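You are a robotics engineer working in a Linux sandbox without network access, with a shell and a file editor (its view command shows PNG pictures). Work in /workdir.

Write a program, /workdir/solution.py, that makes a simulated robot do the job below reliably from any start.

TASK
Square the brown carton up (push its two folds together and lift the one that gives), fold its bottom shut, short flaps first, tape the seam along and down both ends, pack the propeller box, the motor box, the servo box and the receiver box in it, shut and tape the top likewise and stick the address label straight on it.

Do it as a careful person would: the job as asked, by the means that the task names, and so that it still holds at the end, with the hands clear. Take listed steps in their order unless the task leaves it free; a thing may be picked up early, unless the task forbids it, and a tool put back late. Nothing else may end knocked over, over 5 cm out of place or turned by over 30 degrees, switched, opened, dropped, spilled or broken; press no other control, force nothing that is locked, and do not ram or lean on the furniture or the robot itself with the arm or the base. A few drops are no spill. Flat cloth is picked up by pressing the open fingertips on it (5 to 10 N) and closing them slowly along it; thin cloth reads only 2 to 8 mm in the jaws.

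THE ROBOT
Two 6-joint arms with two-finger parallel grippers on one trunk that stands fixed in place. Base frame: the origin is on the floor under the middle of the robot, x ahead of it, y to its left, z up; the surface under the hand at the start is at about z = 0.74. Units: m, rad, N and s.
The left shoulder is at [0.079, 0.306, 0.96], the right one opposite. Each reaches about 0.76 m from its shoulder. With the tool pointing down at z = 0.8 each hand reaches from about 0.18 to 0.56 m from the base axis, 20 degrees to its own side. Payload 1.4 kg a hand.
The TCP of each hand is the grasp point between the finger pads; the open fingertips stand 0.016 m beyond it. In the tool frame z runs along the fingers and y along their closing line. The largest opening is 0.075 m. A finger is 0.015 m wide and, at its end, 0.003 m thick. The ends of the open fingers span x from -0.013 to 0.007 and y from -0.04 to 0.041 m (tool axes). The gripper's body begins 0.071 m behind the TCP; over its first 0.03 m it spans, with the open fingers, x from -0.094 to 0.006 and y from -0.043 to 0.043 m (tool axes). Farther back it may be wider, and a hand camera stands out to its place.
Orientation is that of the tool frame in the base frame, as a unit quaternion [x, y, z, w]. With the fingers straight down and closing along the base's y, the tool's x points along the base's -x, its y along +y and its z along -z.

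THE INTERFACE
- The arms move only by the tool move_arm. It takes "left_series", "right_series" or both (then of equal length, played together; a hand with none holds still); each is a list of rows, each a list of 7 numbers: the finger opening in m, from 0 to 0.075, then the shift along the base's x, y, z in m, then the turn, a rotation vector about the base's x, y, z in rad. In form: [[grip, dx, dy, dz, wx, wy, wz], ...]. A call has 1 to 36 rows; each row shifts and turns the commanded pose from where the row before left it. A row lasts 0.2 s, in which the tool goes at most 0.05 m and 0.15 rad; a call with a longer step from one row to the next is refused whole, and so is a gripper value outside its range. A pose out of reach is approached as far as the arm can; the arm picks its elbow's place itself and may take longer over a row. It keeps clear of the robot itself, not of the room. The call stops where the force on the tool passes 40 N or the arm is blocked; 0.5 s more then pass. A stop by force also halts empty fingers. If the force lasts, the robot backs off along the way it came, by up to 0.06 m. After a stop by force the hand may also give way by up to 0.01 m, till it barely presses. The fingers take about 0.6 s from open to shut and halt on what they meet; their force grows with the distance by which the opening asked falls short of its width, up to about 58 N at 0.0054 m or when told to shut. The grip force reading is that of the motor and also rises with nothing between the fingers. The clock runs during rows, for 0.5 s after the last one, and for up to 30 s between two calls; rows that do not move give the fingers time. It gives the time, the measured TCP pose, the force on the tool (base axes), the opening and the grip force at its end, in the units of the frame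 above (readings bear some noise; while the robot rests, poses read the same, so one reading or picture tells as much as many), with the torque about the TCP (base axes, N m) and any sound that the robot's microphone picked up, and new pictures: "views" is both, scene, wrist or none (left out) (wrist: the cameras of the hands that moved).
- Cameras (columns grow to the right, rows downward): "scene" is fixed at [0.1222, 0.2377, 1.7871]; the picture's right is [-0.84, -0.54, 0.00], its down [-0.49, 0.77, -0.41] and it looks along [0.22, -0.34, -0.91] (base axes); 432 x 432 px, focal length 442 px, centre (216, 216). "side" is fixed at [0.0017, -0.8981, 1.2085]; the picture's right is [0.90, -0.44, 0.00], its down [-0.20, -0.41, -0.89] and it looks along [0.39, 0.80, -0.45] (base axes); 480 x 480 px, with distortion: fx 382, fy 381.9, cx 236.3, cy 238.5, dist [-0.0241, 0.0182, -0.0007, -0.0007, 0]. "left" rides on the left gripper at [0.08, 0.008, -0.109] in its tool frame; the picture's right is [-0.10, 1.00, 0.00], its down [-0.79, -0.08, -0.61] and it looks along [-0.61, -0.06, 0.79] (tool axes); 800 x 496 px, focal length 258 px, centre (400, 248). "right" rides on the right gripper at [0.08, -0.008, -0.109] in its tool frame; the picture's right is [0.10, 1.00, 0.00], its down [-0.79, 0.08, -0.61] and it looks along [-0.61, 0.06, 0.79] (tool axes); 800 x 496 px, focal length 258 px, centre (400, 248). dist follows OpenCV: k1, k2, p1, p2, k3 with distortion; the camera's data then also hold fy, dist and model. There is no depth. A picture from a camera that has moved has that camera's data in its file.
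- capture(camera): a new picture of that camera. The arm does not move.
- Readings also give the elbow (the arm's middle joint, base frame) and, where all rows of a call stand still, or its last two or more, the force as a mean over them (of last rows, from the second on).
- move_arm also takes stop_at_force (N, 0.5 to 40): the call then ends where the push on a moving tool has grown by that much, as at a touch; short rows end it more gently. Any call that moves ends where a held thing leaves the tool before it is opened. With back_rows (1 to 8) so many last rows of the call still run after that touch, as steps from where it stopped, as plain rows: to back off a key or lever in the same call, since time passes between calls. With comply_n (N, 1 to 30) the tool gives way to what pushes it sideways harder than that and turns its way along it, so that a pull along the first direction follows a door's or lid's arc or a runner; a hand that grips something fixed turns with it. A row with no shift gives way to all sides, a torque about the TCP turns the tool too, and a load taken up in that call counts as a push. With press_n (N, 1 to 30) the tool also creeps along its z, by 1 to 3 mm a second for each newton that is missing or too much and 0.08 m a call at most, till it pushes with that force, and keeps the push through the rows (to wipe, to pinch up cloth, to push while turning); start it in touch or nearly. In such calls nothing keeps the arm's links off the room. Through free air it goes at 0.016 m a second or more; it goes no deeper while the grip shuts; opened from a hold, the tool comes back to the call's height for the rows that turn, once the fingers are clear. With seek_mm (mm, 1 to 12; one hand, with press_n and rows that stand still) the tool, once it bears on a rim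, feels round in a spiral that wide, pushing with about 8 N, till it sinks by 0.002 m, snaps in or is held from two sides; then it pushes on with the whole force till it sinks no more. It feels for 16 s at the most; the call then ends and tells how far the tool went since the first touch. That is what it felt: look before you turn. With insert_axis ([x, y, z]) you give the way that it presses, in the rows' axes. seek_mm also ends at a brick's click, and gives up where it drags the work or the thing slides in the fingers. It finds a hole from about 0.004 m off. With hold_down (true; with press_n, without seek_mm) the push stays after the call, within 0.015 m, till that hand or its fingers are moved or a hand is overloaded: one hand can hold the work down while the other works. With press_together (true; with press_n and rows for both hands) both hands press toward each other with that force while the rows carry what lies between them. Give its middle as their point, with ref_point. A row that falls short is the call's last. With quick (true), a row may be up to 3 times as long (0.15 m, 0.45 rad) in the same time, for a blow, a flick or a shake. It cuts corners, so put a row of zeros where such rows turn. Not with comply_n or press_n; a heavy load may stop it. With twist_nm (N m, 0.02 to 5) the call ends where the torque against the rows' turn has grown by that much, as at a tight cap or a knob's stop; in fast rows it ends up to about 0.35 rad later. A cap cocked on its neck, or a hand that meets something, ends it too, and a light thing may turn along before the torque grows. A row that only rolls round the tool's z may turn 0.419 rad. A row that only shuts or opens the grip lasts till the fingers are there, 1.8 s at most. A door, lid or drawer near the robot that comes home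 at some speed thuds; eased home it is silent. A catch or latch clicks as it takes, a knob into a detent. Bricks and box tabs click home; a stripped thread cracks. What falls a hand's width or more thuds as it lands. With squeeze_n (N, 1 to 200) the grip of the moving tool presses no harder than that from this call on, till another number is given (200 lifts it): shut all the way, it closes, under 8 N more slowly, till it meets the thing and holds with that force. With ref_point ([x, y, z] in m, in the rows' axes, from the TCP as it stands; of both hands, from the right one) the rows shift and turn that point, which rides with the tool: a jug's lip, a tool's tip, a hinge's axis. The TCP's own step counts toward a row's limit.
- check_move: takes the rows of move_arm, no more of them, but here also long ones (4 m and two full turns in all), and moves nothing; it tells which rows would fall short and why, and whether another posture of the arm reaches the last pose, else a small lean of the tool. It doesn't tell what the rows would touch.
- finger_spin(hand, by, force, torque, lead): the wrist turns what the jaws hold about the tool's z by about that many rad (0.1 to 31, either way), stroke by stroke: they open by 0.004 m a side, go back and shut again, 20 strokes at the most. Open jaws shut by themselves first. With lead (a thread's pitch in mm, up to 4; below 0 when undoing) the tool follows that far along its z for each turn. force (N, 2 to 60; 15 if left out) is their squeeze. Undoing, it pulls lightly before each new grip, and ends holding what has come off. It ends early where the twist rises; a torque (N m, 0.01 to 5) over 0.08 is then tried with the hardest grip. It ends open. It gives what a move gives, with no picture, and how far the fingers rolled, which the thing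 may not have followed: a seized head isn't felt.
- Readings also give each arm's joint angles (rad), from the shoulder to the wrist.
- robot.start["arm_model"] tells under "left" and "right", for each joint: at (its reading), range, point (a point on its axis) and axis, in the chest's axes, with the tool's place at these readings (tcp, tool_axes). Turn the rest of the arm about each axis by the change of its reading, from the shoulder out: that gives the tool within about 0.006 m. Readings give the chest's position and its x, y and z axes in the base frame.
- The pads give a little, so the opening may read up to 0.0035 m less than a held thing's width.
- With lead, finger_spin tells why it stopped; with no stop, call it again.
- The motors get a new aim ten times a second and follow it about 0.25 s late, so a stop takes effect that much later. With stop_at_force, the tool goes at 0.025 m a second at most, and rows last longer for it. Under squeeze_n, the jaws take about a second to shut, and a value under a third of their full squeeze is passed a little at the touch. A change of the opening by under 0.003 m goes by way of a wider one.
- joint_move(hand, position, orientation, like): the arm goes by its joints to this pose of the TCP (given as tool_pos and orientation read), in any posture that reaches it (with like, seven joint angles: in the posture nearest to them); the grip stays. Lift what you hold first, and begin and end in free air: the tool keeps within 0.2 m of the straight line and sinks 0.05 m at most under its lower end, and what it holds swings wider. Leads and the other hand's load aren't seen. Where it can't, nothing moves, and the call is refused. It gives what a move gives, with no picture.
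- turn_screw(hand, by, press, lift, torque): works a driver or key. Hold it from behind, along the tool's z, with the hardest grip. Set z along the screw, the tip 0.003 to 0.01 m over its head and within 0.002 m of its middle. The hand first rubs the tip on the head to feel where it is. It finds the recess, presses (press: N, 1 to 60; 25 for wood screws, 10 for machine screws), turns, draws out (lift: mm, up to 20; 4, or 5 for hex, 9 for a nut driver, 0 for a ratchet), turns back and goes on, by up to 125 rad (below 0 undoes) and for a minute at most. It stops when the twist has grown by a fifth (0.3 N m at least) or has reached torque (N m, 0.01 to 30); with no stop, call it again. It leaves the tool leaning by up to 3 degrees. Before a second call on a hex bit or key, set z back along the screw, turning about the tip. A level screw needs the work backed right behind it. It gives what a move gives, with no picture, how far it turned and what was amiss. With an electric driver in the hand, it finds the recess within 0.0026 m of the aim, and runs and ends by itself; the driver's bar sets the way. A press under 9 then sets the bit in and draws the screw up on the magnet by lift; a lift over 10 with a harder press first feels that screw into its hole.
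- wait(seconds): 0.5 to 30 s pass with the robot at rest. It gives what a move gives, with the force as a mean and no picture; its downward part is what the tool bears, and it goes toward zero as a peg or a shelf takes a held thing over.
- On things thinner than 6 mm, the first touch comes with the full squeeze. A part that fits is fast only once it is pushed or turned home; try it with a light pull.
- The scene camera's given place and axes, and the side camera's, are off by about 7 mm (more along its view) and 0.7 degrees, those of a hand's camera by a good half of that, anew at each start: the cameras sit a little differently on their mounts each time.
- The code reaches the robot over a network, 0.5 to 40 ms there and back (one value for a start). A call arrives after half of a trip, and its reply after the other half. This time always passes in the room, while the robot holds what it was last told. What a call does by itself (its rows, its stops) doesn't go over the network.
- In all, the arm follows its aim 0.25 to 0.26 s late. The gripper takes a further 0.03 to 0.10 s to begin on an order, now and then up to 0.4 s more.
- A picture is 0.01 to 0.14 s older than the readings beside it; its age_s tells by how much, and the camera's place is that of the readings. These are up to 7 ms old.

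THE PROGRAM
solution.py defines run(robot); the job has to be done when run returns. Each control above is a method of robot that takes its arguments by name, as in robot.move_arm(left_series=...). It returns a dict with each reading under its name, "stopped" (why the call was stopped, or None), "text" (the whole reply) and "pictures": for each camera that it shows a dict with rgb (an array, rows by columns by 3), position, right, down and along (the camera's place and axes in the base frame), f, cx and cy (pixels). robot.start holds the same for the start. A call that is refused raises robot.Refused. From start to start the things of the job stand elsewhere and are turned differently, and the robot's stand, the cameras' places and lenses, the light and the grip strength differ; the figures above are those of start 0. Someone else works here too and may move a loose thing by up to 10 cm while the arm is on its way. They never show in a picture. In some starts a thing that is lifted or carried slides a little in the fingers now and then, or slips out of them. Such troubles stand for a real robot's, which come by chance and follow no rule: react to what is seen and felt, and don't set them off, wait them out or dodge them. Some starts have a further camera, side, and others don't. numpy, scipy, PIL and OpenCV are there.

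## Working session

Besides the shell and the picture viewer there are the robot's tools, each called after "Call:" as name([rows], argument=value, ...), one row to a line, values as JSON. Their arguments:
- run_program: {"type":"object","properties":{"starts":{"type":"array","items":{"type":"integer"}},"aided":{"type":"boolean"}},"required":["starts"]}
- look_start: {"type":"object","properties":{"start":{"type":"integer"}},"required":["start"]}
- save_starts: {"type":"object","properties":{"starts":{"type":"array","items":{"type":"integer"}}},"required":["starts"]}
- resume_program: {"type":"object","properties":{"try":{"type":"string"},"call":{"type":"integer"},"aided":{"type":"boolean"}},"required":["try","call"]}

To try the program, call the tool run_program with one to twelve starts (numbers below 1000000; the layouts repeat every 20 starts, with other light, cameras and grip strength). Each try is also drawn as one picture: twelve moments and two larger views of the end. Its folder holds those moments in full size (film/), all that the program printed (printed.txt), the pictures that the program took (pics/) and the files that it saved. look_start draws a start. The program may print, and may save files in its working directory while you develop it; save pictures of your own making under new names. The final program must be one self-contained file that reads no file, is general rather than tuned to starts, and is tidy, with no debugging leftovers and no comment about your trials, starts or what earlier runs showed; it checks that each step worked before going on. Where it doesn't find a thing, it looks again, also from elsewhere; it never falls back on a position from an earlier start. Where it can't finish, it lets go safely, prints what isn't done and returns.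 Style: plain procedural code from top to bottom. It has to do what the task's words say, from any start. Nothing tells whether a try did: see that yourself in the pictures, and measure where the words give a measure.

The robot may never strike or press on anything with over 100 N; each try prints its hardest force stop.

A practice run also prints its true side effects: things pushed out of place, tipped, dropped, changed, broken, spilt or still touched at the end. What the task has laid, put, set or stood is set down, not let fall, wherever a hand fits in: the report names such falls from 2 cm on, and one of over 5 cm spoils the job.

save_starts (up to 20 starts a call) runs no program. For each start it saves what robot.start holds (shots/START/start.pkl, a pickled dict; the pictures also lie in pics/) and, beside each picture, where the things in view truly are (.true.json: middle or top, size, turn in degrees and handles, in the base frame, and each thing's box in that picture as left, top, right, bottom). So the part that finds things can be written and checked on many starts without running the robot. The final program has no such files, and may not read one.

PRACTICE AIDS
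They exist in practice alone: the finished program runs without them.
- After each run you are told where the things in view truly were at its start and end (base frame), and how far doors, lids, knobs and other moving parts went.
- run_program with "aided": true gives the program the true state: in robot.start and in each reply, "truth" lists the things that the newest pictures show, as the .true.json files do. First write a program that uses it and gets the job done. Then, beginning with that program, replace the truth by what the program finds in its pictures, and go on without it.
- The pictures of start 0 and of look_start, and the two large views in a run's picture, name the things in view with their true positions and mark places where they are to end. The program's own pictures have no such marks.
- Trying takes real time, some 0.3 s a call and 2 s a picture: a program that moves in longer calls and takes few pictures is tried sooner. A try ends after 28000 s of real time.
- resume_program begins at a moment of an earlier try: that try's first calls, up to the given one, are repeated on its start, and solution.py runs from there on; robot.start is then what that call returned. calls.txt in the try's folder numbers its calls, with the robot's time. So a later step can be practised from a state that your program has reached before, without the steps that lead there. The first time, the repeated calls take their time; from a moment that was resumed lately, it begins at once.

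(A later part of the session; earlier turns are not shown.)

View /workdir/tmp/s0_scene.png

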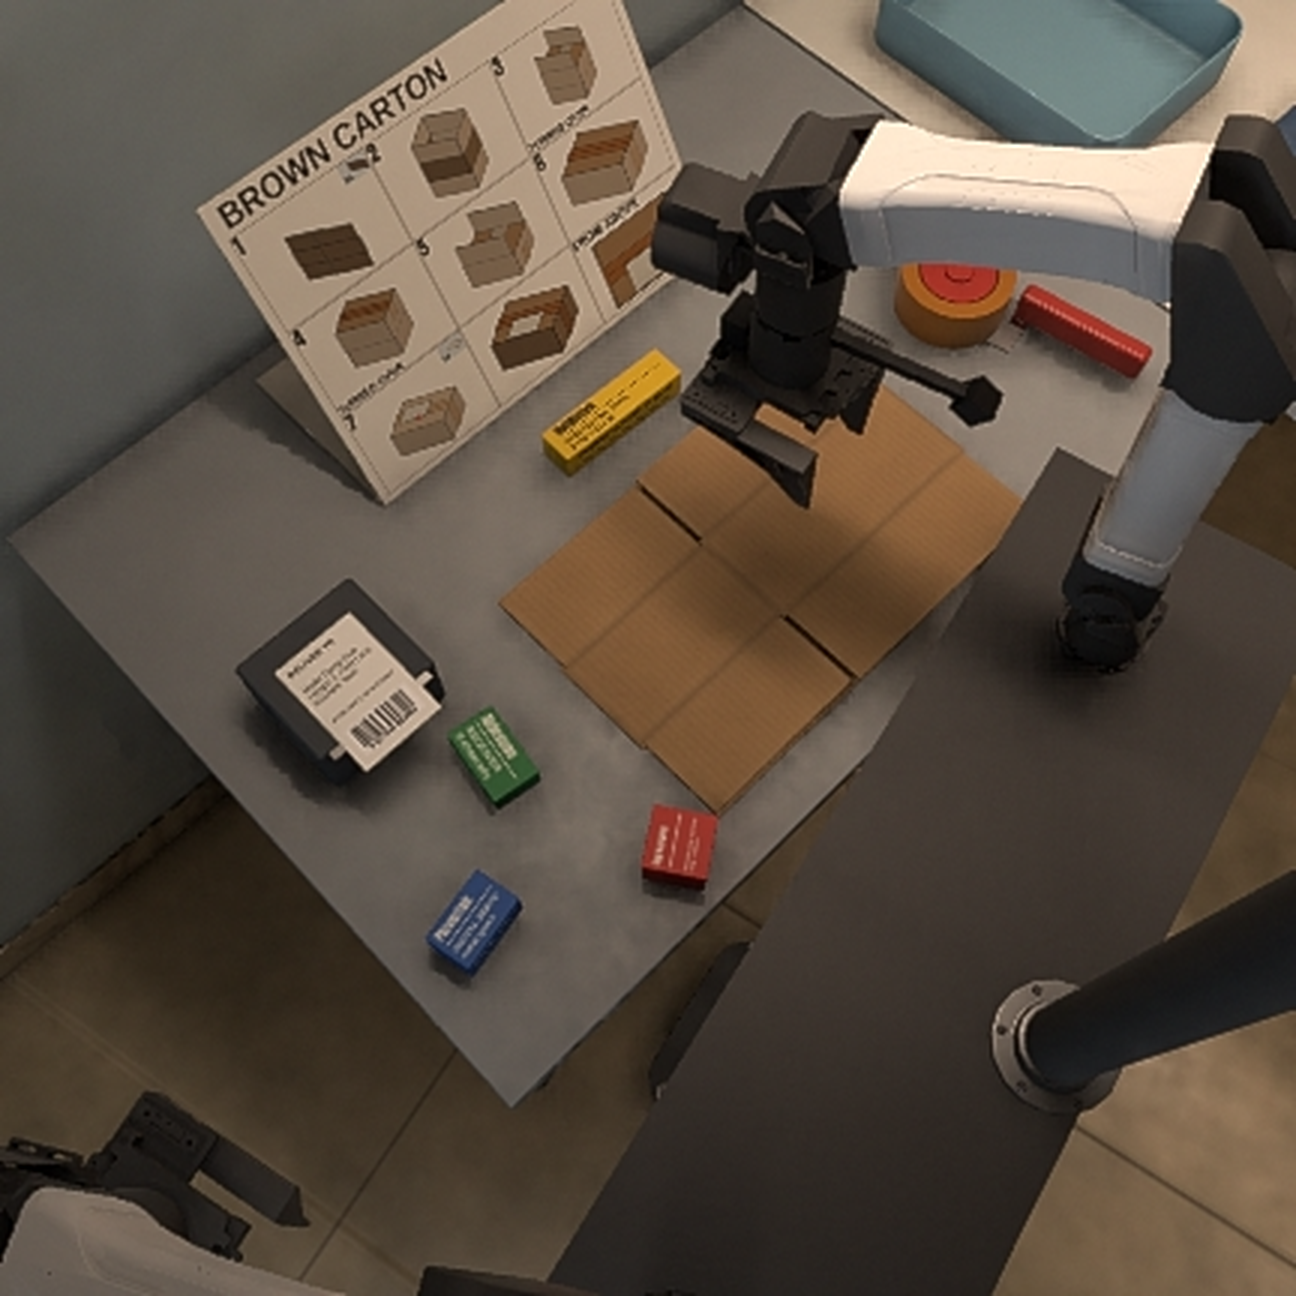

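View /workdir/tmp/s0_side.png

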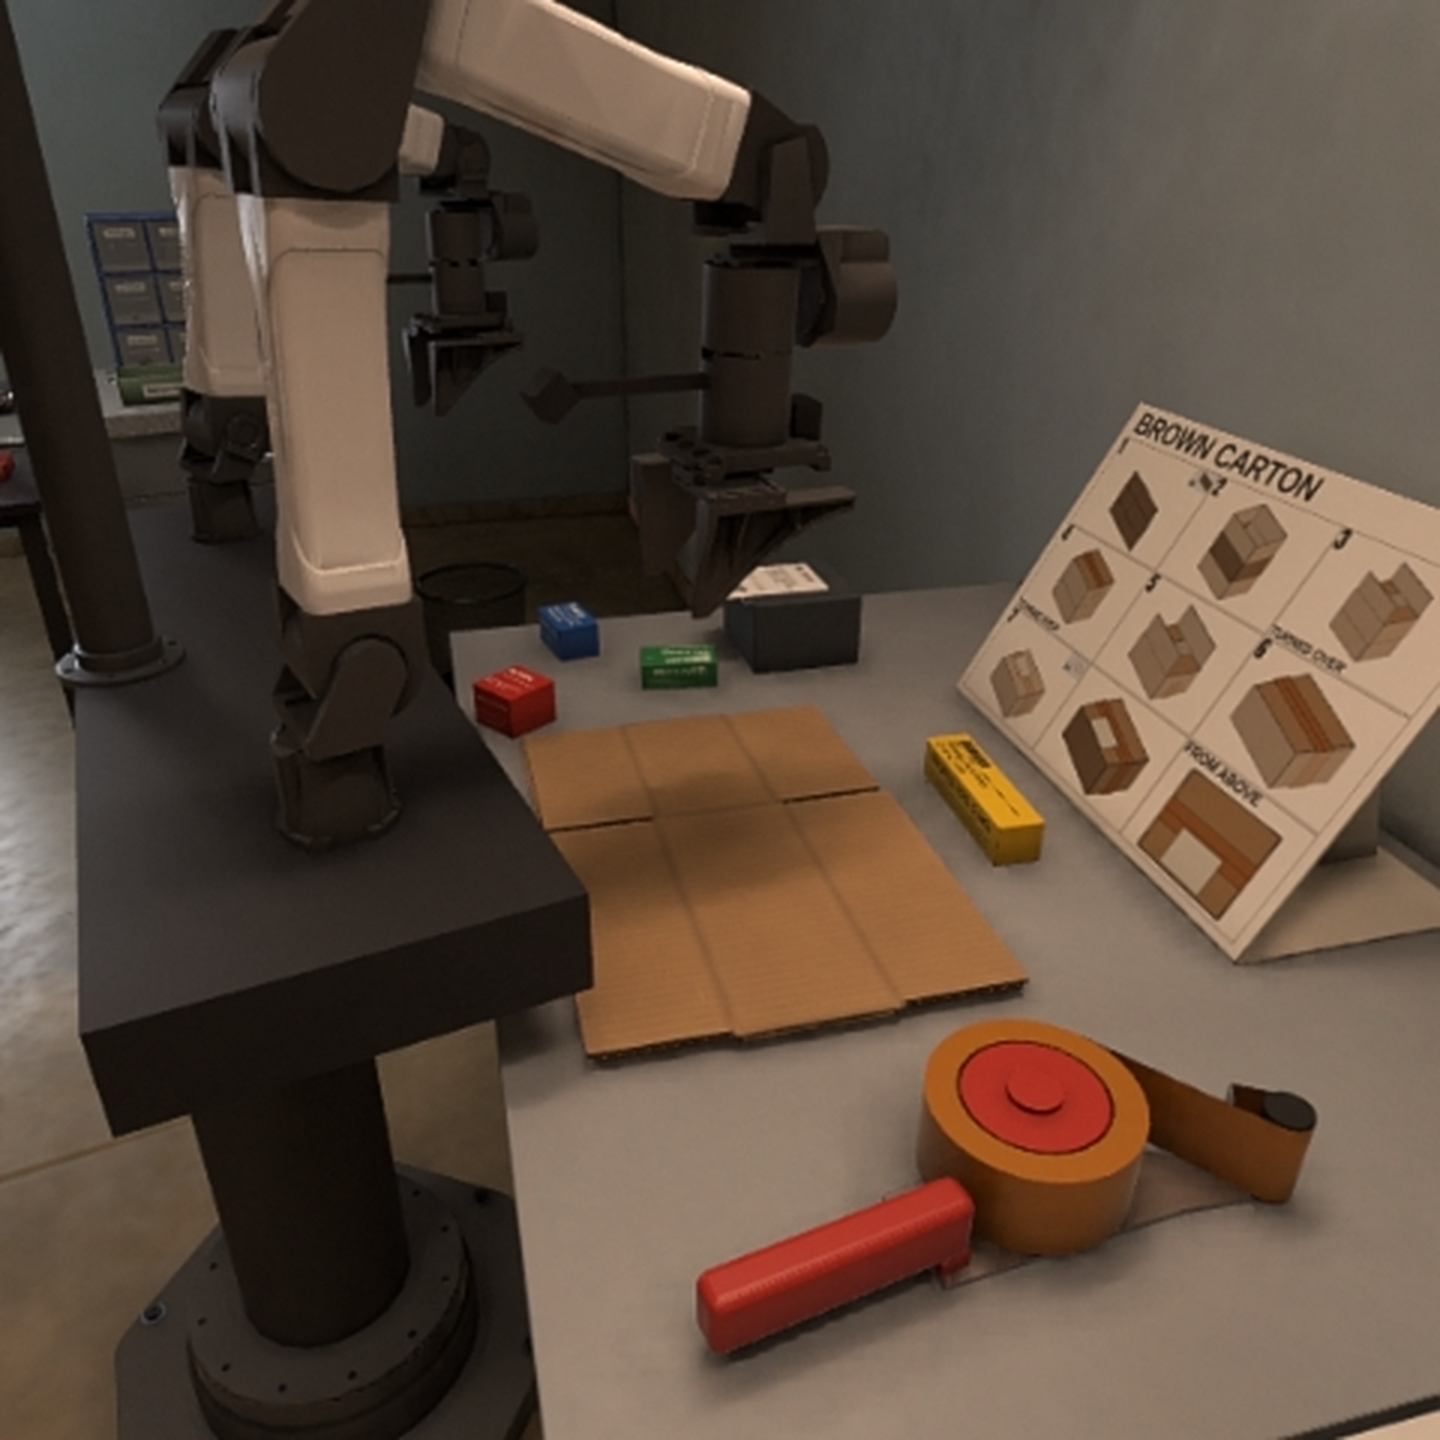

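```bash
cd /workdir; python3 -c "
from PIL import Image, ImageDraw
import os
for part in range(2):
    M=Image.new('RGB',(432*4,432*3))
    for k in range(12 if part==0 else 8):
        i=part*12+k
        im=Image.open(f'shots/{i}/pics/000_scene.png').convert('RGB'); ImageDraw.Draw(im).text((5,5),str(i),fill=(255,255,0))
        M.paste(im,((k%4)*432,(k//4)*432))
    M.save(f'tmp/m{part}.png')
import json,glob,pickle
for i in range(20):
    T={}
    for f in glob.glob(f'shots/{i}/pics/*.true.json'):
        for t in json.load(open(f))['things']: T[t['name']]=t
    d=pickle.load(open(f'shots/{i}/start.pkl','rb'))
    print(i,list(d['pictures']),d['left_tool_pos'],d['right_tool_pos'],d['chest position'],d['pictures']['scene']['position'],d['pictures']['scene']['f'])
    for n,t in T.items():
        if 'size' in t: print('    ',n,t.get('centre',t.get('top')),t['size'],t['yaw'])
"
```

```text
0 ['scene', 'right', 'left', 'side'] [0.2968, 0.3963, 0.9559] [0.2953, -0.2623, 0.9585] [-0.0001, -0.0001, 0.9602] [0.1222 0.2377 1.7871] 442.2
     brown carton [0.351, -0.188, 0.742] [0.24, 0.101, 0.004] -103.0
     propeller box [0.527, -0.315, 0.757] [0.14, 0.036, 0.034] -105.0
     brown carton inside [0.307, -0.179, 0.828] [0.228, 0.158] -103.0
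     motor box [0.255, -0.001, 0.76] [0.052, 0.052, 0.04] -68.0
     servo box [0.357, 0.136, 0.758] [0.066, 0.042, 0.036] -91.0
     receiver box [0.425, 0.016, 0.753] [0.072, 0.044, 0.026] 159.0
     address label [0.531, 0.043, 0.815] [0.076, 0.114, 0.0] -103.0
1 ['scene', 'right', 'left', 'side'] [0.2135, 0.5046, 0.9986] [0.2929, -0.4054, 0.9563] [-0.0003, -0.0001, 0.96] [0.2162 0.3235 1.7963] 466.5
     brown carton [0.351, 0.012, 0.742] [0.24, 0.101, 0.004] -103.0
     propeller box [0.527, -0.115, 0.757] [0.14, 0.036, 0.034] -105.0
     brown carton inside [0.307, 0.021, 0.828] [0.228, 0.158] -103.0
     motor box [0.291, 0.357, 0.76] [0.052, 0.052, 0.04] -96.0
     servo box [0.386, 0.182, 0.758] [0.066, 0.042, 0.036] -29.0
     receiver box [0.397, 0.271, 0.753] [0.072, 0.044, 0.026] -80.0
     address label [0.531, 0.243, 0.815] [0.076, 0.114, 0.0] -103.0
     red tape gun [0.29, -0.411, 0.769] [0.307, 0.125, 0.058] -3.0
     washing basket [0.394, -0.752, 0.775] [0.31, 0.24, 0.07] 167.0
2 ['scene', 'right', 'left', 'side'] [0.2447, 0.4801, 0.98] [0.3155, -0.1142, 0.9588] [0.0001, -0.0001, 0.96] [0.1765 0.275  1.7843] 414.6
     brown carton [0.401, -0.038, 0.742] [0.24, 0.101, 0.004] -103.0
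     propeller box [0.577, -0.165, 0.757] [0.14, 0.036, 0.034] -105.0
     brown carton inside [0.357, -0.029, 0.828] [0.228, 0.158] -103.0
     motor box [0.305, 0.18, 0.76] [0.052, 0.052, 0.04] 82.0
     servo box [0.456, 0.267, 0.758] [0.066, 0.042, 0.036] -66.0
     receiver box [0.465, 0.155, 0.753] [0.072, 0.044, 0.026] 115.0
     address label [0.581, 0.193, 0.815] [0.076, 0.114, 0.0] -103.0
3 ['scene', 'right', 'left', 'side'] [0.3321, 0.5183, 0.9567] [0.3093, -0.126, 0.9591] [-0.0, -0.0001, 0.9602] [0.2429 0.1281 1.8334] 380.2
     brown carton [0.467, -0.09, 0.742] [0.24, 0.101, 0.004] -109.0
     propeller box [0.627, -0.215, 0.757] [0.14, 0.036, 0.034] -105.0
     brown carton inside [0.424, -0.076, 0.828] [0.228, 0.158] -109.0
     motor box [0.373, 0.153, 0.76] [0.052, 0.052, 0.04] 88.0
     servo box [0.468, 0.234, 0.758] [0.066, 0.042, 0.036] -178.0
     receiver box [0.479, 0.101, 0.753] [0.072, 0.044, 0.026] 39.0
     address label [0.668, 0.096, 0.815] [0.076, 0.114, 0.0] -81.0
4 ['scene', 'right', 'left', 'side'] [0.2811, 0.4277, 0.977] [0.3524, -0.1788, 0.959] [-0.0, 0.0, 0.9599] [0.2086 0.0284 1.8594] 449.5
     brown carton [0.309, -0.138, 0.742] [0.24, 0.101, 0.004] -98.0
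     propeller box [0.517, -0.166, 0.757] [0.14, 0.036, 0.034] -112.0
     brown carton inside [0.265, -0.132, 0.828] [0.228, 0.158] -98.0
     motor box [0.308, 0.058, 0.76] [0.052, 0.052, 0.04] -105.0
     servo box [0.384, 0.044, 0.758] [0.066, 0.042, 0.036] -103.0
     receiver box [0.338, 0.188, 0.753] [0.072, 0.044, 0.026] -91.0
     address label [0.549, 0.084, 0.815] [0.076, 0.114, 0.0] -116.0
5 ['scene', 'right', 'left', 'side'] [0.2712, 0.448, 0.9967] [0.3375, -0.2047, 0.9874] [0.0001, -0.0001, 0.9601] [0.1668 0.3384 1.7792] 487.4
     brown carton [0.337, -0.112, 0.742] [0.24, 0.101, 0.004] -91.0
     propeller box [0.527, -0.215, 0.757] [0.14, 0.036, 0.034] -105.0
     brown carton inside [0.292, -0.111, 0.828] [0.228, 0.158] -91.0
     motor box [0.33, 0.063, 0.76] [0.052, 0.052, 0.04] -108.0
     servo box [0.4, 0.243, 0.758] [0.066, 0.042, 0.036] -6.0
     receiver box [0.415, 0.123, 0.753] [0.072, 0.044, 0.026] 101.0
     address label [0.551, 0.176, 0.815] [0.076, 0.114, 0.0] -120.0
6 ['scene', 'right', 'left', 'side'] [0.3471, 0.1882, 0.9588] [0.2584, -0.4581, 0.9866] [-0.0, -0.0, 0.96] [ 0.1604 -0.226   1.8034] 437.9
     brown carton [0.466, -0.095, 0.742] [0.24, 0.101, 0.004] -99.0
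     propeller box [0.627, -0.215, 0.757] [0.14, 0.036, 0.034] -105.0
     brown carton inside [0.422, -0.088, 0.828] [0.228, 0.158] -99.0
     motor box [0.452, 0.133, 0.76] [0.052, 0.052, 0.04] 12.0
     servo box [0.387, 0.27, 0.758] [0.066, 0.042, 0.036] -98.0
     receiver box [0.49, 0.239, 0.753] [0.072, 0.044, 0.026] 149.0
     address label [0.643, 0.128, 0.815] [0.076, 0.114, 0.0] -92.0
     red tape gun [0.411, -0.451, 0.769] [0.307, 0.125, 0.058] -25.0
     label feeder [0.669, 0.127, 0.777] [0.12, 0.118, 0.075] -92.0
7 ['scene', 'right', 'left', 'side'] [0.3174, 0.1039, 0.9831] [0.2602, -0.0869, 1.0022] [0.0002, -0.0, 0.9601] [0.5477 0.1079 1.7875] 447.3
     brown carton [0.351, -0.088, 0.742] [0.24, 0.101, 0.004] -103.0
     propeller box [0.527, -0.215, 0.757] [0.14, 0.036, 0.034] -105.0
     brown carton inside [0.307, -0.079, 0.828] [0.228, 0.158] -103.0
     motor box [0.418, 0.087, 0.76] [0.052, 0.052, 0.04] 64.0
     servo box [0.278, 0.229, 0.758] [0.066, 0.042, 0.036] 13.0
     receiver box [0.435, 0.237, 0.753] [0.072, 0.044, 0.026] 56.0
     address label [0.531, 0.143, 0.815] [0.076, 0.114, 0.0] -103.0
     label feeder [0.557, 0.137, 0.777] [0.12, 0.118, 0.075] -103.0
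8 ['scene', 'right', 'left', 'side'] [0.251, 0.471, 0.996] [0.3124, -0.1179, 0.9857] [-0.0001, -0.0002, 0.96] [0.2316 0.3687 1.776 ] 507.0
     brown carton [0.351, -0.056, 0.742] [0.24, 0.101, 0.004] -99.0
     propeller box [0.506, -0.287, 0.757] [0.14, 0.036, 0.034] 75.0
     brown carton inside [0.307, -0.05, 0.828] [0.228, 0.158] -99.0
     motor box [0.358, 0.148, 0.76] [0.052, 0.052, 0.04] 3.0
     servo box [0.315, 0.269, 0.758] [0.066, 0.042, 0.036] -63.0
     receiver box [0.422, 0.234, 0.753] [0.072, 0.044, 0.026] 88.0
     address label [0.544, 0.153, 0.815] [0.076, 0.114, 0.0] -71.0
9 ['scene', 'right', 'left', 'side'] [0.2776, 0.4322, 1.0066] [0.328, -0.2215, 0.9589] [0.0, 0.0001, 0.9599] [0.3394 0.0528 1.8531] 355.0
     brown carton [0.351, -0.138, 0.742] [0.24, 0.101, 0.004] -103.0
     propeller box [0.527, -0.265, 0.757] [0.14, 0.036, 0.034] -105.0
     brown carton inside [0.307, -0.129, 0.828] [0.228, 0.158] -103.0
     motor box [0.307, 0.159, 0.76] [0.052, 0.052, 0.04] -92.0
     servo box [0.42, 0.175, 0.758] [0.066, 0.042, 0.036] 164.0
     receiver box [0.417, 0.083, 0.753] [0.072, 0.044, 0.026] -35.0
     address label [0.531, 0.093, 0.815] [0.076, 0.114, 0.0] -103.0
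10 ['scene', 'right', 'left', 'side'] [0.2644, 0.4556, 0.9573] [0.2548, -0.4665, 0.9586] [0.0, 0.0001, 0.96] [0.1519 0.1416 1.8009] 384.2
     brown carton [0.422, -0.099, 0.742] [0.24, 0.101, 0.004] -108.0
     propeller box [0.577, -0.215, 0.757] [0.14, 0.036, 0.034] -105.0
     brown carton inside [0.38, -0.085, 0.828] [0.228, 0.158] -108.0
     motor box [0.362, 0.115, 0.76] [0.052, 0.052, 0.04] 8.0
     servo box [0.414, 0.247, 0.758] [0.066, 0.042, 0.036] 129.0
     receiver box [0.487, 0.118, 0.753] [0.072, 0.044, 0.026] 122.0
     address label [0.629, 0.135, 0.815] [0.076, 0.114, 0.0] -130.0
     red tape gun [0.351, -0.465, 0.769] [0.307, 0.125, 0.058] -16.0
     folded t-shirt [0.072, -0.832, 0.749] [0.286, 0.372, 0.02] 166.0
11 ['scene', 'right', 'left', 'side'] [0.3025, 0.1412, 0.9938] [0.3157, -0.1101, 0.993] [-0.0, -0.0001, 0.9599] [ 0.066  -0.0638  1.7684] 541.5
     brown carton [0.333, -0.047, 0.742] [0.24, 0.101, 0.004] -107.0
     propeller box [0.477, -0.165, 0.757] [0.14, 0.036, 0.034] -105.0
     brown carton inside [0.29, -0.034, 0.828] [0.228, 0.158] -107.0
     motor box [0.233, 0.183, 0.76] [0.052, 0.052, 0.04] -108.0
     servo box [0.314, 0.253, 0.758] [0.066, 0.042, 0.036] 67.0
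     receiver box [0.345, 0.146, 0.753] [0.072, 0.044, 0.026] 84.0
     address label [0.514, 0.22, 0.815] [0.076, 0.114, 0.0] -121.0
     label feeder [0.537, 0.206, 0.777] [0.12, 0.118, 0.075] -121.0
12 ['scene', 'right', 'left', 'side'] [0.2665, 0.4511, 0.9562] [0.2977, -0.1518, 1.0108] [0.0001, 0.0001, 0.9598] [0.3662 0.3766 1.7617] 477.4
     brown carton [0.476, -0.1, 0.742] [0.24, 0.101, 0.004] -102.0
     propeller box [0.627, -0.215, 0.757] [0.14, 0.036, 0.034] -105.0
     brown carton inside [0.432, -0.091, 0.828] [0.228, 0.158] -102.0
     motor box [0.357, 0.08, 0.76] [0.052, 0.052, 0.04] 92.0
     servo box [0.416, 0.255, 0.758] [0.066, 0.042, 0.036] -114.0
     receiver box [0.467, 0.091, 0.753] [0.072, 0.044, 0.026] -169.0
     address label [0.618, 0.109, 0.815] [0.076, 0.114, 0.0] -80.0
13 ['scene', 'right', 'left', 'side'] [0.3076, 0.1301, 0.9589] [0.2972, -0.1522, 0.9821] [0.0, -0.0001, 0.96] [ 0.269  -0.0621  1.7901] 456.7
     brown carton [0.367, -0.099, 0.742] [0.24, 0.101, 0.004] -108.0
     propeller box [0.525, -0.266, 0.757] [0.14, 0.036, 0.034] -105.0
     brown carton inside [0.324, -0.085, 0.828] [0.228, 0.158] -108.0
     motor box [0.359, 0.139, 0.76] [0.052, 0.052, 0.04] 70.0
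     servo box [0.478, 0.086, 0.758] [0.066, 0.042, 0.036] 69.0
     receiver box [0.364, 0.245, 0.753] [0.072, 0.044, 0.026] 127.0
     address label [0.597, 0.176, 0.815] [0.076, 0.114, 0.0] -113.0
     label feeder [0.621, 0.165, 0.777] [0.12, 0.118, 0.075] -113.0
14 ['scene', 'right', 'left', 'side'] [0.2983, 0.393, 0.9576] [0.3207, -0.2307, 0.9813] [0.0002, 0.0, 0.9599] [0.1791 0.1439 1.8288] 392.8
     brown carton [0.37, -0.203, 0.742] [0.24, 0.101, 0.004] -95.0
     propeller box [0.527, -0.315, 0.757] [0.14, 0.036, 0.034] -105.0
     brown carton inside [0.326, -0.199, 0.828] [0.228, 0.158] -95.0
     motor box [0.33, -0.006, 0.76] [0.052, 0.052, 0.04] -89.0
     servo box [0.29, 0.128, 0.758] [0.066, 0.042, 0.036] 58.0
     receiver box [0.44, 0.072, 0.753] [0.072, 0.044, 0.026] -52.0
     address label [0.594, -0.021, 0.815] [0.076, 0.114, 0.0] -99.0
15 ['scene', 'right', 'left', 'side'] [0.2148, 0.5041, 1.0146] [0.271, -0.0421, 0.9586] [0.0, 0.0, 0.9601] [0.1644 0.2663 1.7864] 465.2
     brown carton [0.367, 0.035, 0.742] [0.24, 0.101, 0.004] -93.0
     propeller box [0.571, -0.143, 0.757] [0.14, 0.036, 0.034] -106.0
     brown carton inside [0.323, 0.037, 0.828] [0.228, 0.158] -93.0
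     motor box [0.554, 0.313, 0.76] [0.052, 0.052, 0.04] -174.0
     servo box [0.447, 0.278, 0.758] [0.066, 0.042, 0.036] -99.0
     receiver box [0.319, 0.244, 0.753] [0.072, 0.044, 0.026] 156.0
     address label [0.647, 0.23, 0.815] [0.076, 0.114, 0.0] -95.0
     red tape gun [0.319, -0.345, 0.769] [0.307, 0.125, 0.058] -7.0
16 ['scene', 'right', 'left', 'side'] [0.2892, 0.4122, 0.9565] [0.3302, -0.2169, 0.9868] [-0.0, 0.0, 0.96] [0.4214 0.3095 1.7895] 492.4
     brown carton [0.261, -0.147, 0.742] [0.24, 0.101, 0.004] -93.0
     propeller box [0.445, -0.3, 0.757] [0.14, 0.036, 0.034] -107.0
     brown carton inside [0.216, -0.145, 0.828] [0.228, 0.158] -93.0
     motor box [0.278, 0.066, 0.76] [0.052, 0.052, 0.04] -82.0
     servo box [0.362, 0.098, 0.758] [0.066, 0.042, 0.036] -107.0
     receiver box [0.272, 0.171, 0.753] [0.072, 0.044, 0.026] -18.0
     address label [0.519, 0.094, 0.815] [0.076, 0.114, 0.0] -107.0
17 ['scene', 'right', 'left', 'side'] [0.2753, 0.4386, 1.0004] [0.3576, -0.1677, 0.9588] [0.0, 0.0001, 0.9599] [0.2508 0.2799 1.7977] 457.0
     brown carton [0.401, -0.138, 0.742] [0.24, 0.101, 0.004] -103.0
     propeller box [0.577, -0.265, 0.757] [0.14, 0.036, 0.034] -105.0
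     brown carton inside [0.357, -0.129, 0.828] [0.228, 0.158] -103.0
     motor box [0.481, 0.195, 0.76] [0.052, 0.052, 0.04] -136.0
     servo box [0.335, 0.225, 0.758] [0.066, 0.042, 0.036] 80.0
     receiver box [0.393, 0.063, 0.753] [0.072, 0.044, 0.026] -6.0
     address label [0.581, 0.093, 0.815] [0.076, 0.114, 0.0] -103.0
18 ['scene', 'right', 'left', 'side'] [0.2748, 0.4405, 0.9834] [0.2826, -0.179, 1.0126] [0.0001, 0.0, 0.96] [0.1926 0.1232 1.8416] 434.6
     brown carton [0.31, -0.116, 0.742] [0.24, 0.101, 0.004] -85.0
     propeller box [0.51, -0.138, 0.757] [0.14, 0.036, 0.034] -84.0
     brown carton inside [0.265, -0.12, 0.828] [0.228, 0.158] -85.0
     motor box [0.274, 0.072, 0.76] [0.052, 0.052, 0.04] 132.0
     servo box [0.419, 0.217, 0.758] [0.066, 0.042, 0.036] -99.0
     receiver box [0.382, 0.086, 0.753] [0.072, 0.044, 0.026] -18.0
     address label [0.535, 0.111, 0.815] [0.076, 0.114, 0.0] -130.0
     red tape gun [0.337, -0.476, 0.769] [0.307, 0.125, 0.058] 3.0
19 ['scene', 'right', 'left', 'side'] [0.2769, 0.4376, 0.9573] [0.2491, -0.111, 1.0245] [-0.0001, 0.0001, 0.9602] [ 0.6033 -0.0716  1.825 ] 411.9
     brown carton [0.401, -0.138, 0.742] [0.24, 0.101, 0.004] -103.0
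     propeller box [0.577, -0.265, 0.757] [0.14, 0.036, 0.034] -105.0
     brown carton inside [0.357, -0.129, 0.828] [0.228, 0.158] -103.0
     motor box [0.328, 0.049, 0.76] [0.052, 0.052, 0.04] -144.0
     servo box [0.328, 0.205, 0.758] [0.066, 0.042, 0.036] -128.0
     receiver box [0.494, 0.19, 0.753] [0.072, 0.044, 0.026] 86.0
     address label [0.581, 0.093, 0.815] [0.076, 0.114, 0.0] -103.0
```

View /workdir/tmp/m0.png

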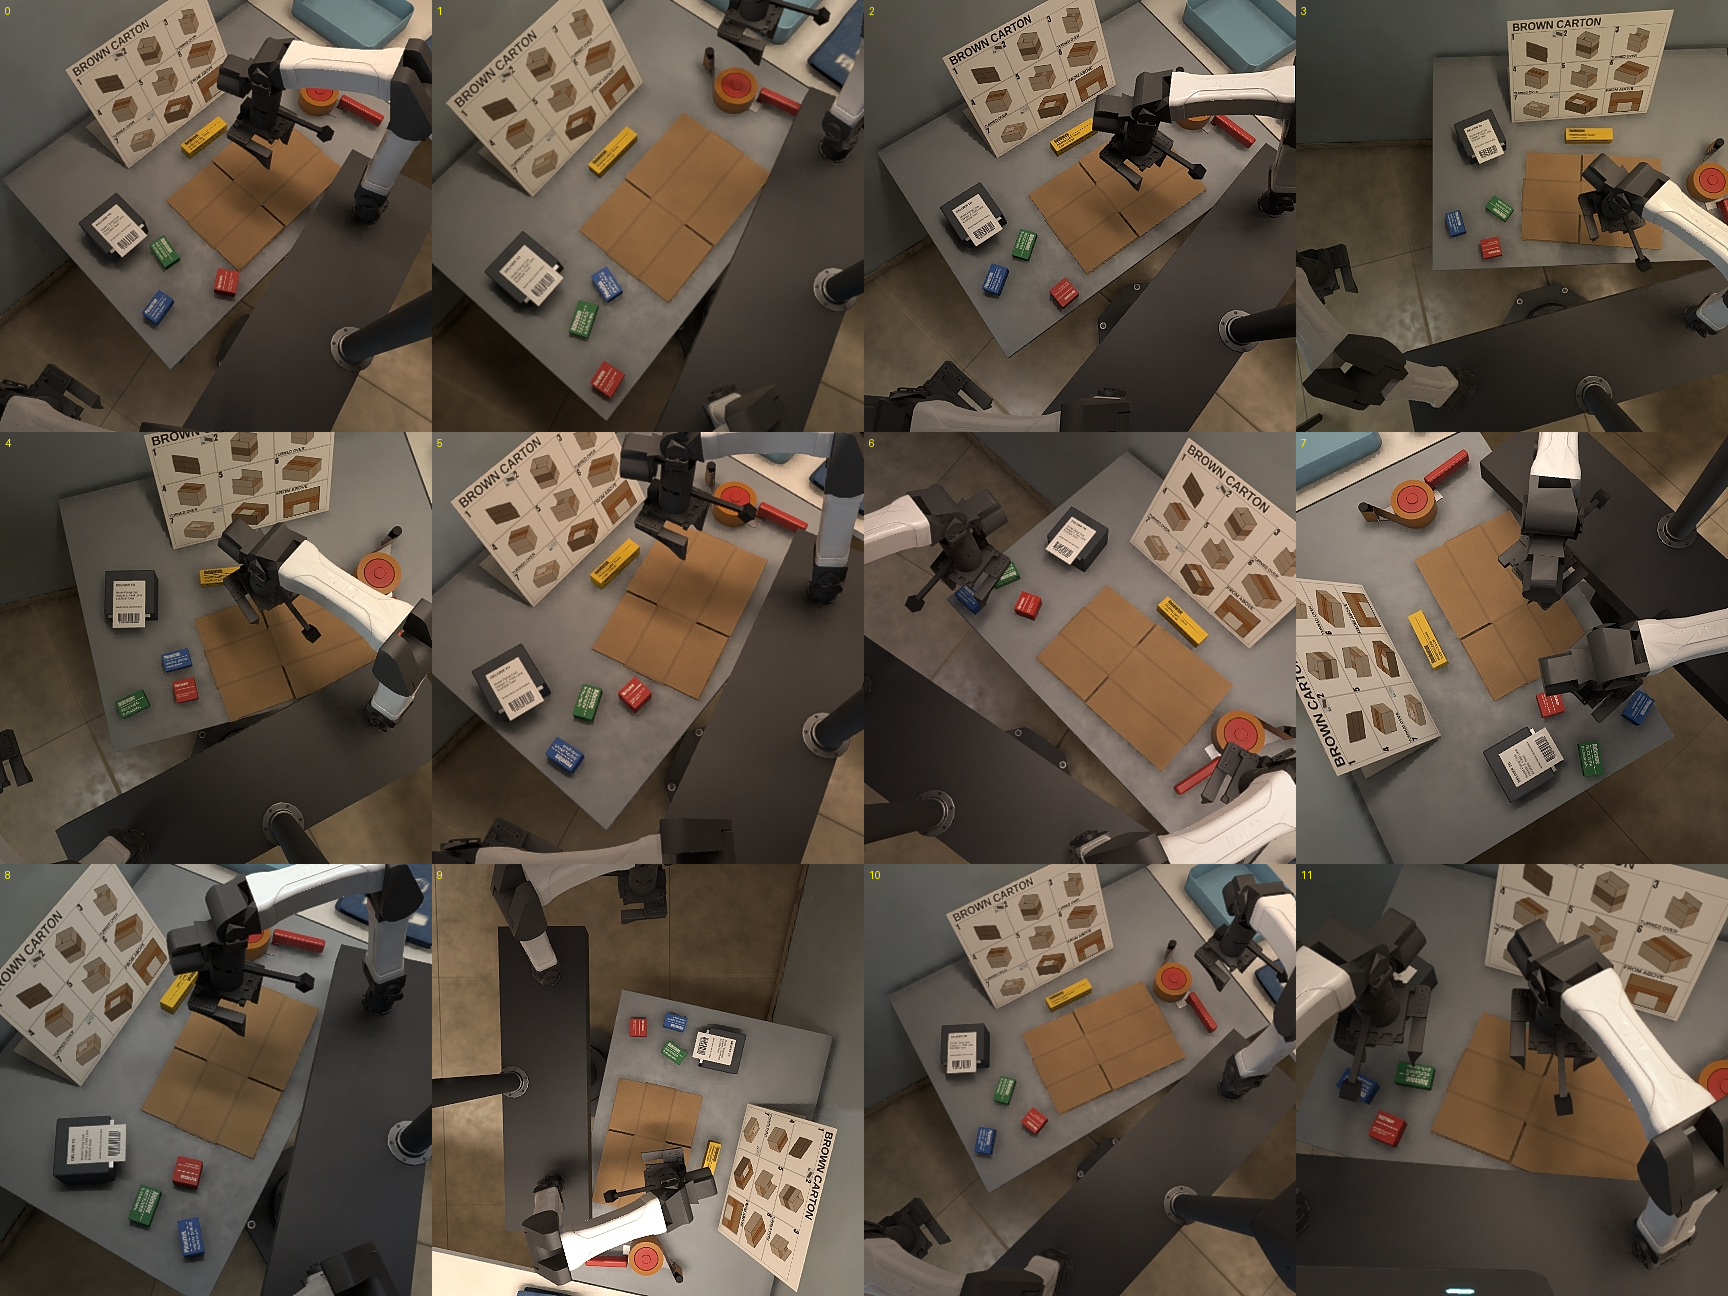

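View /workdir/tmp/m1.png

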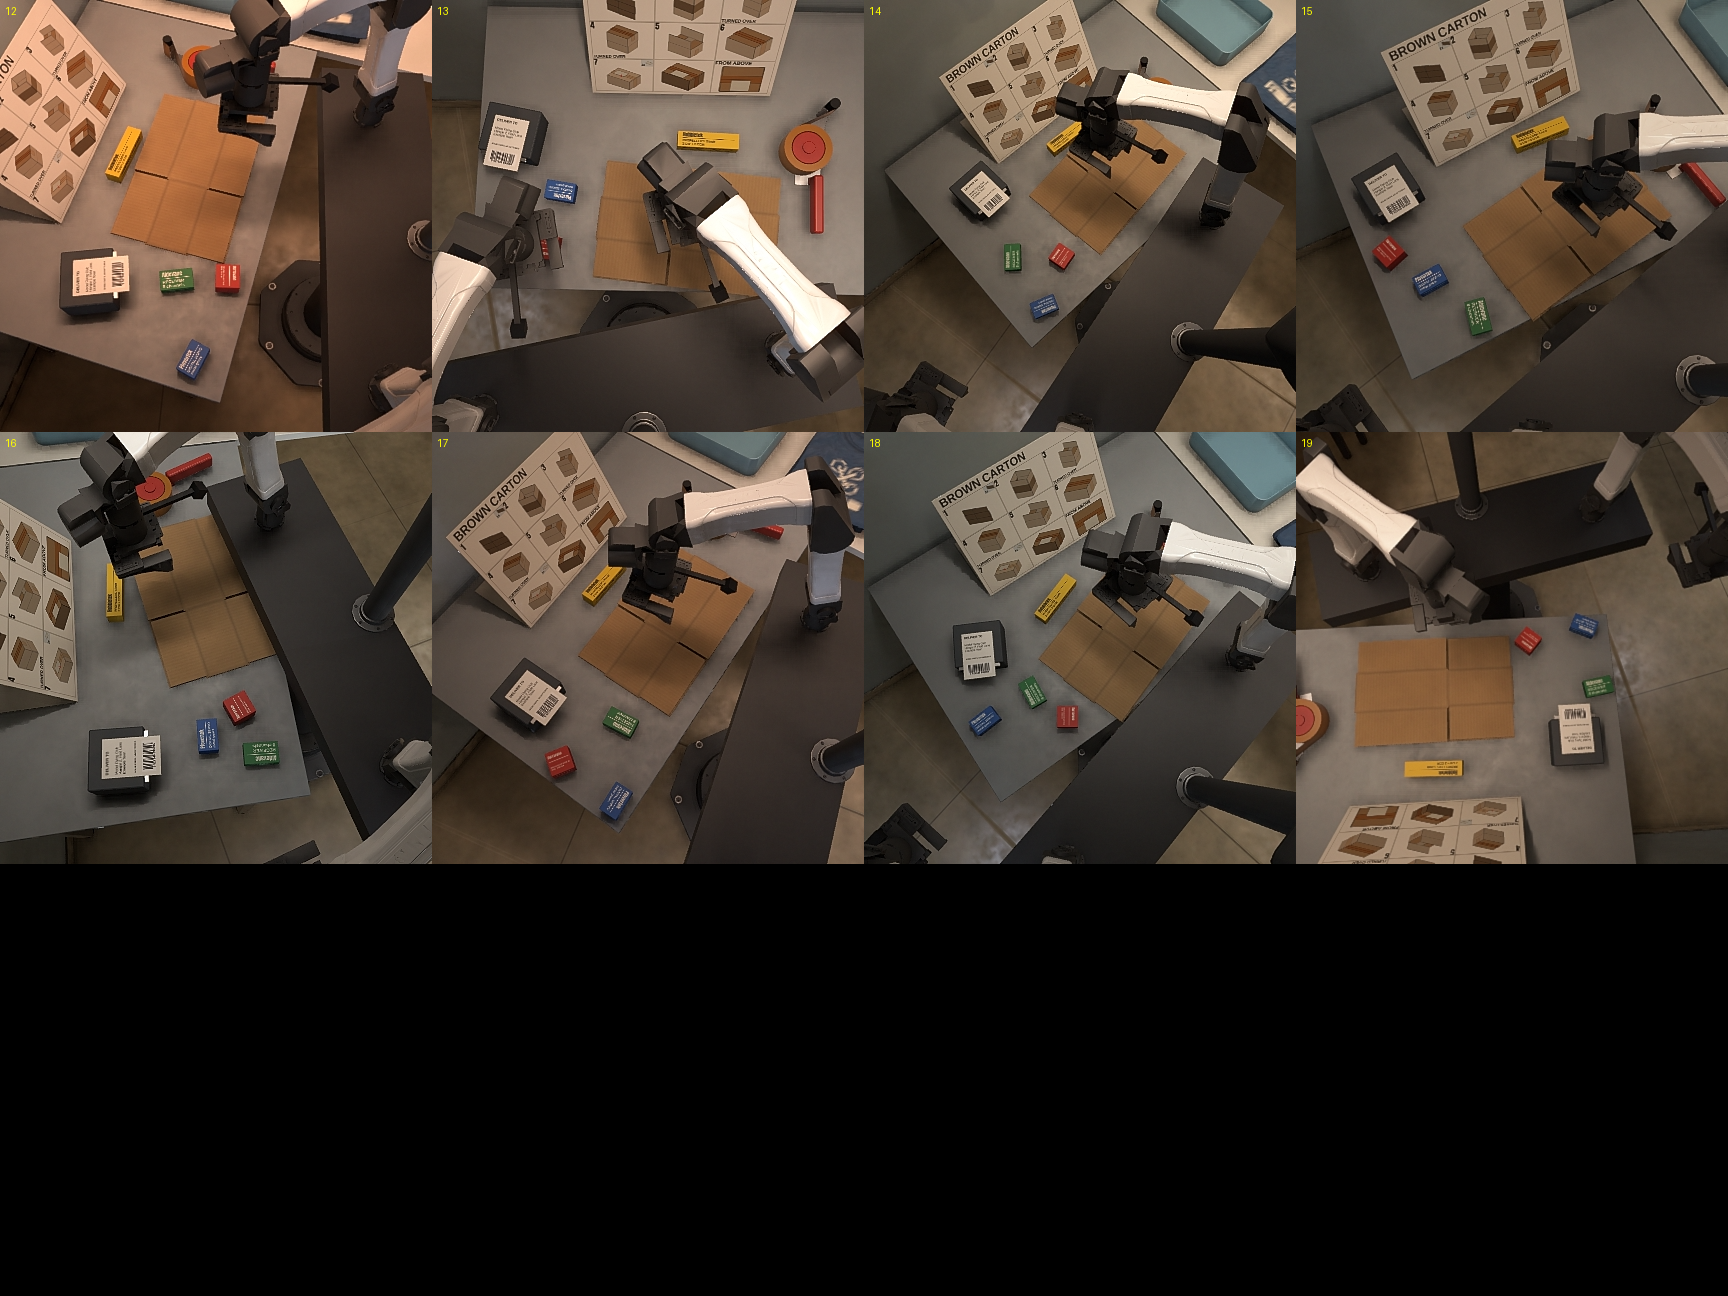

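```bash
cd /workdir; cat > solution.py <<'EOF'
import numpy as np, time, os, pickle
from scipy.spatial.transform import Rotation as Rot
def run(robot):
    print(os.getcwd(), os.listdir('.'), os.path.exists('/workdir/shots'), os.cpu_count())
    print([a for a in dir(robot) if not a.startswith('_')])
    def show(r,tag):
        print(tag, round(time.time()-t0,1), r['t'], r['right_tool_pos'], np.round(Rot.from_quat(r['right_orientation']).as_matrix()[:,2],3), r['right_force'], r['stopped'])
    t0=time.time()
    r=robot.start; show(r,'start')
    r=robot.move_arm(right_series=[[0.075,0,0,0.01,0,0,0]]*5); show(r,'up')
    print(r['text']); print([k for k in r])
    for i in range(3):
        r=robot.move_arm(right_series=[[0.075,0,0,0.0,0,0,0]]*2); show(r,'zero')
    r=robot.move_arm(right_series=[[0.075,0.03,0,-0.005,0,-0.03,0]]*7,views='wrist'); show(r,'fw')
    print(r['text'])
    r=robot.move_arm(right_series=[[0.075,-0.02,-0.03,0.0,0,0.08,0]]*8,views='both'); show(r,'gun')
    r=robot.move_arm(right_series=[[0.075,0,-0.005,-0.02,0,0.0,0]]*5,views='wrist'); show(r,'gun')
    r=robot.check_move(right_series=[[0.075,0.5,0,0,0,0,0]]); print(r)
    r=robot.wait(seconds=10); show(r,'wait')
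    r=robot.capture(camera='scene'); print(r.keys()); show(r,'cap') if 't' in r else None
    print(time.time()-t0)
    open('hello.txt','w').write('x')
EOF
```

```text
(no output)
```

Call:
run_program(starts=[0], aided=true)

```text
start 0: the program ran to its end; ended at 20 s after 10 calls; force stops 0; side effects: none; picture: runs/002_start0/film.png
truly, at the start (base frame, m): brown carton middle [0.351, -0.188, 0.742], turned -103.0 degrees; propeller box middle [0.527, -0.315, 0.757], turned -105.0 degrees; brown carton inside top [0.307, -0.179, 0.828], turned -103.0 degrees; motor box middle [0.255, -0.001, 0.76], turned -68.0 degrees; servo box middle [0.357, 0.136, 0.758], turned -91.0 degrees; receiver box middle [0.425, 0.016, 0.753], turned 159.0 degrees; address label middle [0.531, 0.043, 0.815], turned -103.0 degrees; brown carton back wall middle [0.314, -0.354, 0.752], turned to 178.0 degrees (shut 90.0, open 0.0); brown carton back bottom flap middle [0.222, -0.334, 0.752], turned to 0.0 degrees (shut 90.0, open 0.0); brown carton front bottom flap middle [0.259, -0.168, 0.742], turned to 0.0 degrees (shut 90.0, open 0.0); brown carton left wall middle [0.359, -0.154, 0.749], turned to 2.0 degrees (shut 90.0, open 0.0); brown carton left bottom flap middle [0.271, -0.134, 0.749], turned to 0.0 degrees (shut 90.0, open 0.0); brown carton right wall middle [0.306, -0.389, 0.745], turned to 2.0 degrees (shut 90.0, open 0.0); brown carton right bottom flap middle [0.218, -0.369, 0.745], turned to -0.0 degrees (shut 90.0, open 0.0); brown carton back top flap middle [0.405, -0.375, 0.752], turned to 0.0 degrees (shut 90.0, open 0.0); brown carton front top flap middle [0.443, -0.209, 0.742], turned to 0.0 degrees (shut 90.0, open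 0.0)
truly, at the end (base frame, m): brown carton middle [0.351, -0.188, 0.742], turned -103.0 degrees; propeller box middle [0.527, -0.315, 0.757], turned -105.0 degrees; brown carton inside top [0.307, -0.179, 0.828], turned -103.0 degrees; motor box middle [0.255, -0.001, 0.76], turned -68.0 degrees; servo box middle [0.357, 0.136, 0.758], turned -91.0 degrees; receiver box middle [0.425, 0.016, 0.753], turned 159.0 degrees; address label middle [0.531, 0.043, 0.815], turned -103.0 degrees; brown carton back top flap middle [0.405, -0.375, 0.752], turned to 0.0 degrees (shut 90.0, open 0.0); brown carton right top flap middle [0.394, -0.408, 0.745], turned to -0.0 degrees (shut 90.0, open 0.0); brown carton back wall middle [0.314, -0.354, 0.752], turned to 178.0 degrees (shut 90.0, open 0.0); brown carton right wall middle [0.306, -0.389, 0.745], turned to 2.0 degrees (shut 90.0, open 0.0); brown carton front top flap middle [0.443, -0.209, 0.742], turned to 0.0 degrees (shut 90.0, open 0.0); brown carton left top flap middle [0.446, -0.174, 0.749], turned to 0.0 degrees (shut 90.0, open 0.0); carton leaflet middle [0.697, -0.353, 0.873], turned -103.0 degrees; brown carton back bottom flap middle [0.222, -0.334, 0.752], turned to 0.0 degrees (shut 90.0, open 0.0); brown carton left wall middle [0.359, -0.154, 0.749], turned to 2.0 degrees (shut 90.0, open 0.0)
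truly, parts that move: brown carton back wall turns from 90 (shut) to 0 (open) degrees: 178 at the start, 178 to 178 on the way, 178 at the end; brown carton back bottom flap turns from 90 (shut) to 0 (open) degrees: 0 at the start, 0 to 0 on the way, 0 at the end; brown carton front bottom flap turns from 90 (shut) to 0 (open) degrees: 0 at the start, 0 to 0 on the way, 0 at the end; brown carton left wall turns from 90 (shut) to 0 (open) degrees: 2 at the start, 2 to 2 on the way, 2 at the end; brown carton left bottom flap turns from 90 (shut) to 0 (open) degrees: 0 at the start, 0 to 0 on the way, 0 at the end; brown carton right wall turns from 90 (shut) to 0 (open) degrees: 2 at the start, 2 to 2 on the way, 2 at the end; brown carton right bottom flap turns from 90 (shut) to 0 (open) degrees: -0 at the start, -0 to -0 on the way, -0 at the end; brown carton back top flap turns from 90 (shut) to 0 (open) degrees: 0 at the start, 0 to 0 on the way, 0 at the end
t': 0, 'foot_top_z': [0.74, 0.78]}, {'name': 'servo box', 'centre': [0.357, 0.136, 0.758], 'size': [0.066, 0.042, 0.036], 'yaw': -91.0, 'tilt': 0, 'foot_top_z': [0.74, 0.776]}, {'name': 'receiver box', 'centre': [0.425, 0.016, 0.753], 'size': [0.072, 0.044, 0.026], 'yaw': 159.0, 'tilt': 0, 'foot_top_z': [0.74, 0.766]}, {'name': 'address label', 'centre': [0.531, 0.043, 0.815], 'size': [0.076, 0.114, 0.0], 'yaw': -103.0, 'tilt': 0, 'foot_top_z': [0.814, 0.816]}, {'name': 'brown carton back top flap', 'centre': [0.405, -0.375, 0.752], 'handles': [[0.439, -0.382, 0.752]], 'moves': 'turns', 'axis': [0.22, 0.98, 0.0], 'pivot': [0.363, -0.365, 0.752], 'now': 0.0, 'shut_open': [90.0, 0.0]}, {'name': 'brown carton right top flap', 'centre': [0.394, -0.408, 0.745], 'handles': [[0.428, -0.416, 0.745]], 'moves': 'turns',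 'axis': [-0.22, -0.97, 0.03], 'pivot': [0.352, -0.399, 0.745], 'now': -0.0, 'shut_open': [90.0, 0.0]}, {'name': 'brown carton back wall', 'centre': [0.314, -0.354, 0.752], 'moves': 'turns', 'axis': [-0.98, 0.22, 0.0], 'pivot': [0.287, -0.471, 0.75], 'now': 178.0, 'shut_open': [90.0, 0.0]}, {'name': 'brown carton right wall', 'centre': [0.306, -0.389, 0.745], 'moves': 'turns', 'axis': [-0.98, 0.22, 0.0], 'pivot': [0.325, -0.305, 0.743], 'now': 2.0, 'shut_open': [90.0, 0.0]}, {'name': 'brown carton front top flap', 'centre': [0.443, -0.209, 0.742], 'handles': [[0.476, -0.217, 0.742]], 'moves': 'turns', 'axis': [-0.22, -0.98, 0.0], 'pivot': [0.4, -0.2, 0.742], 'now': 0.0, 'shut_open': [90.0, 0.0]}, {'name': 'brown carton left top flap', 'centre': [0.446, -0.174, 0.749], 'handles': [[0.48, -0.182, 0.749]], 'moves': 'turns', 'axis': [0.22, 0.97, -0.03], 'pivot': [0.404, -0.164, 0.749], 'now': 0.0, 'shut_open': [90.0, 0.0]}, {'name': 'carton leaflet', 'centre': [0.697, -0.353, 0.873], 'size': [0.42, 0.193, 0.265], 'yaw': -103.0, 'tilt': 0, 'foot_top_z': [0.74, 1.005]}, {'name': 'brown carton back bottom flap', 'centre': [0.222, -0.334, 0.752], 'handles': [[0.18, -0.364, 0.752]], 'moves': 'turns', 'axis': [-0.22, -0.98, 0.0], 'pivot': [0.264, -0.343, 0.752], 'now': 0.0, 'shut_open': [90.0, 0.0]}, {'name': 'brown carton left wall', 'centre': [0.359, -0.154, 0.749], 'moves': 'turns', 'axis': [-0.98, 0.22, 0.0], 'pivot': [0.34, -0.237, 0.75], 'now': 2.0, 'shut_open': [90.0, 0.0]}], 'pictures': {}}
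wait 28.7 19.8 [0.4493, -0.3674, 0.8726] [ 0.004  0.004 -1.   ] [0.1, 0.4, 1.1] None
dict_keys(['stopped', 'text', 'taken', 'truth', 'pictures'])
29.693018674850464
```

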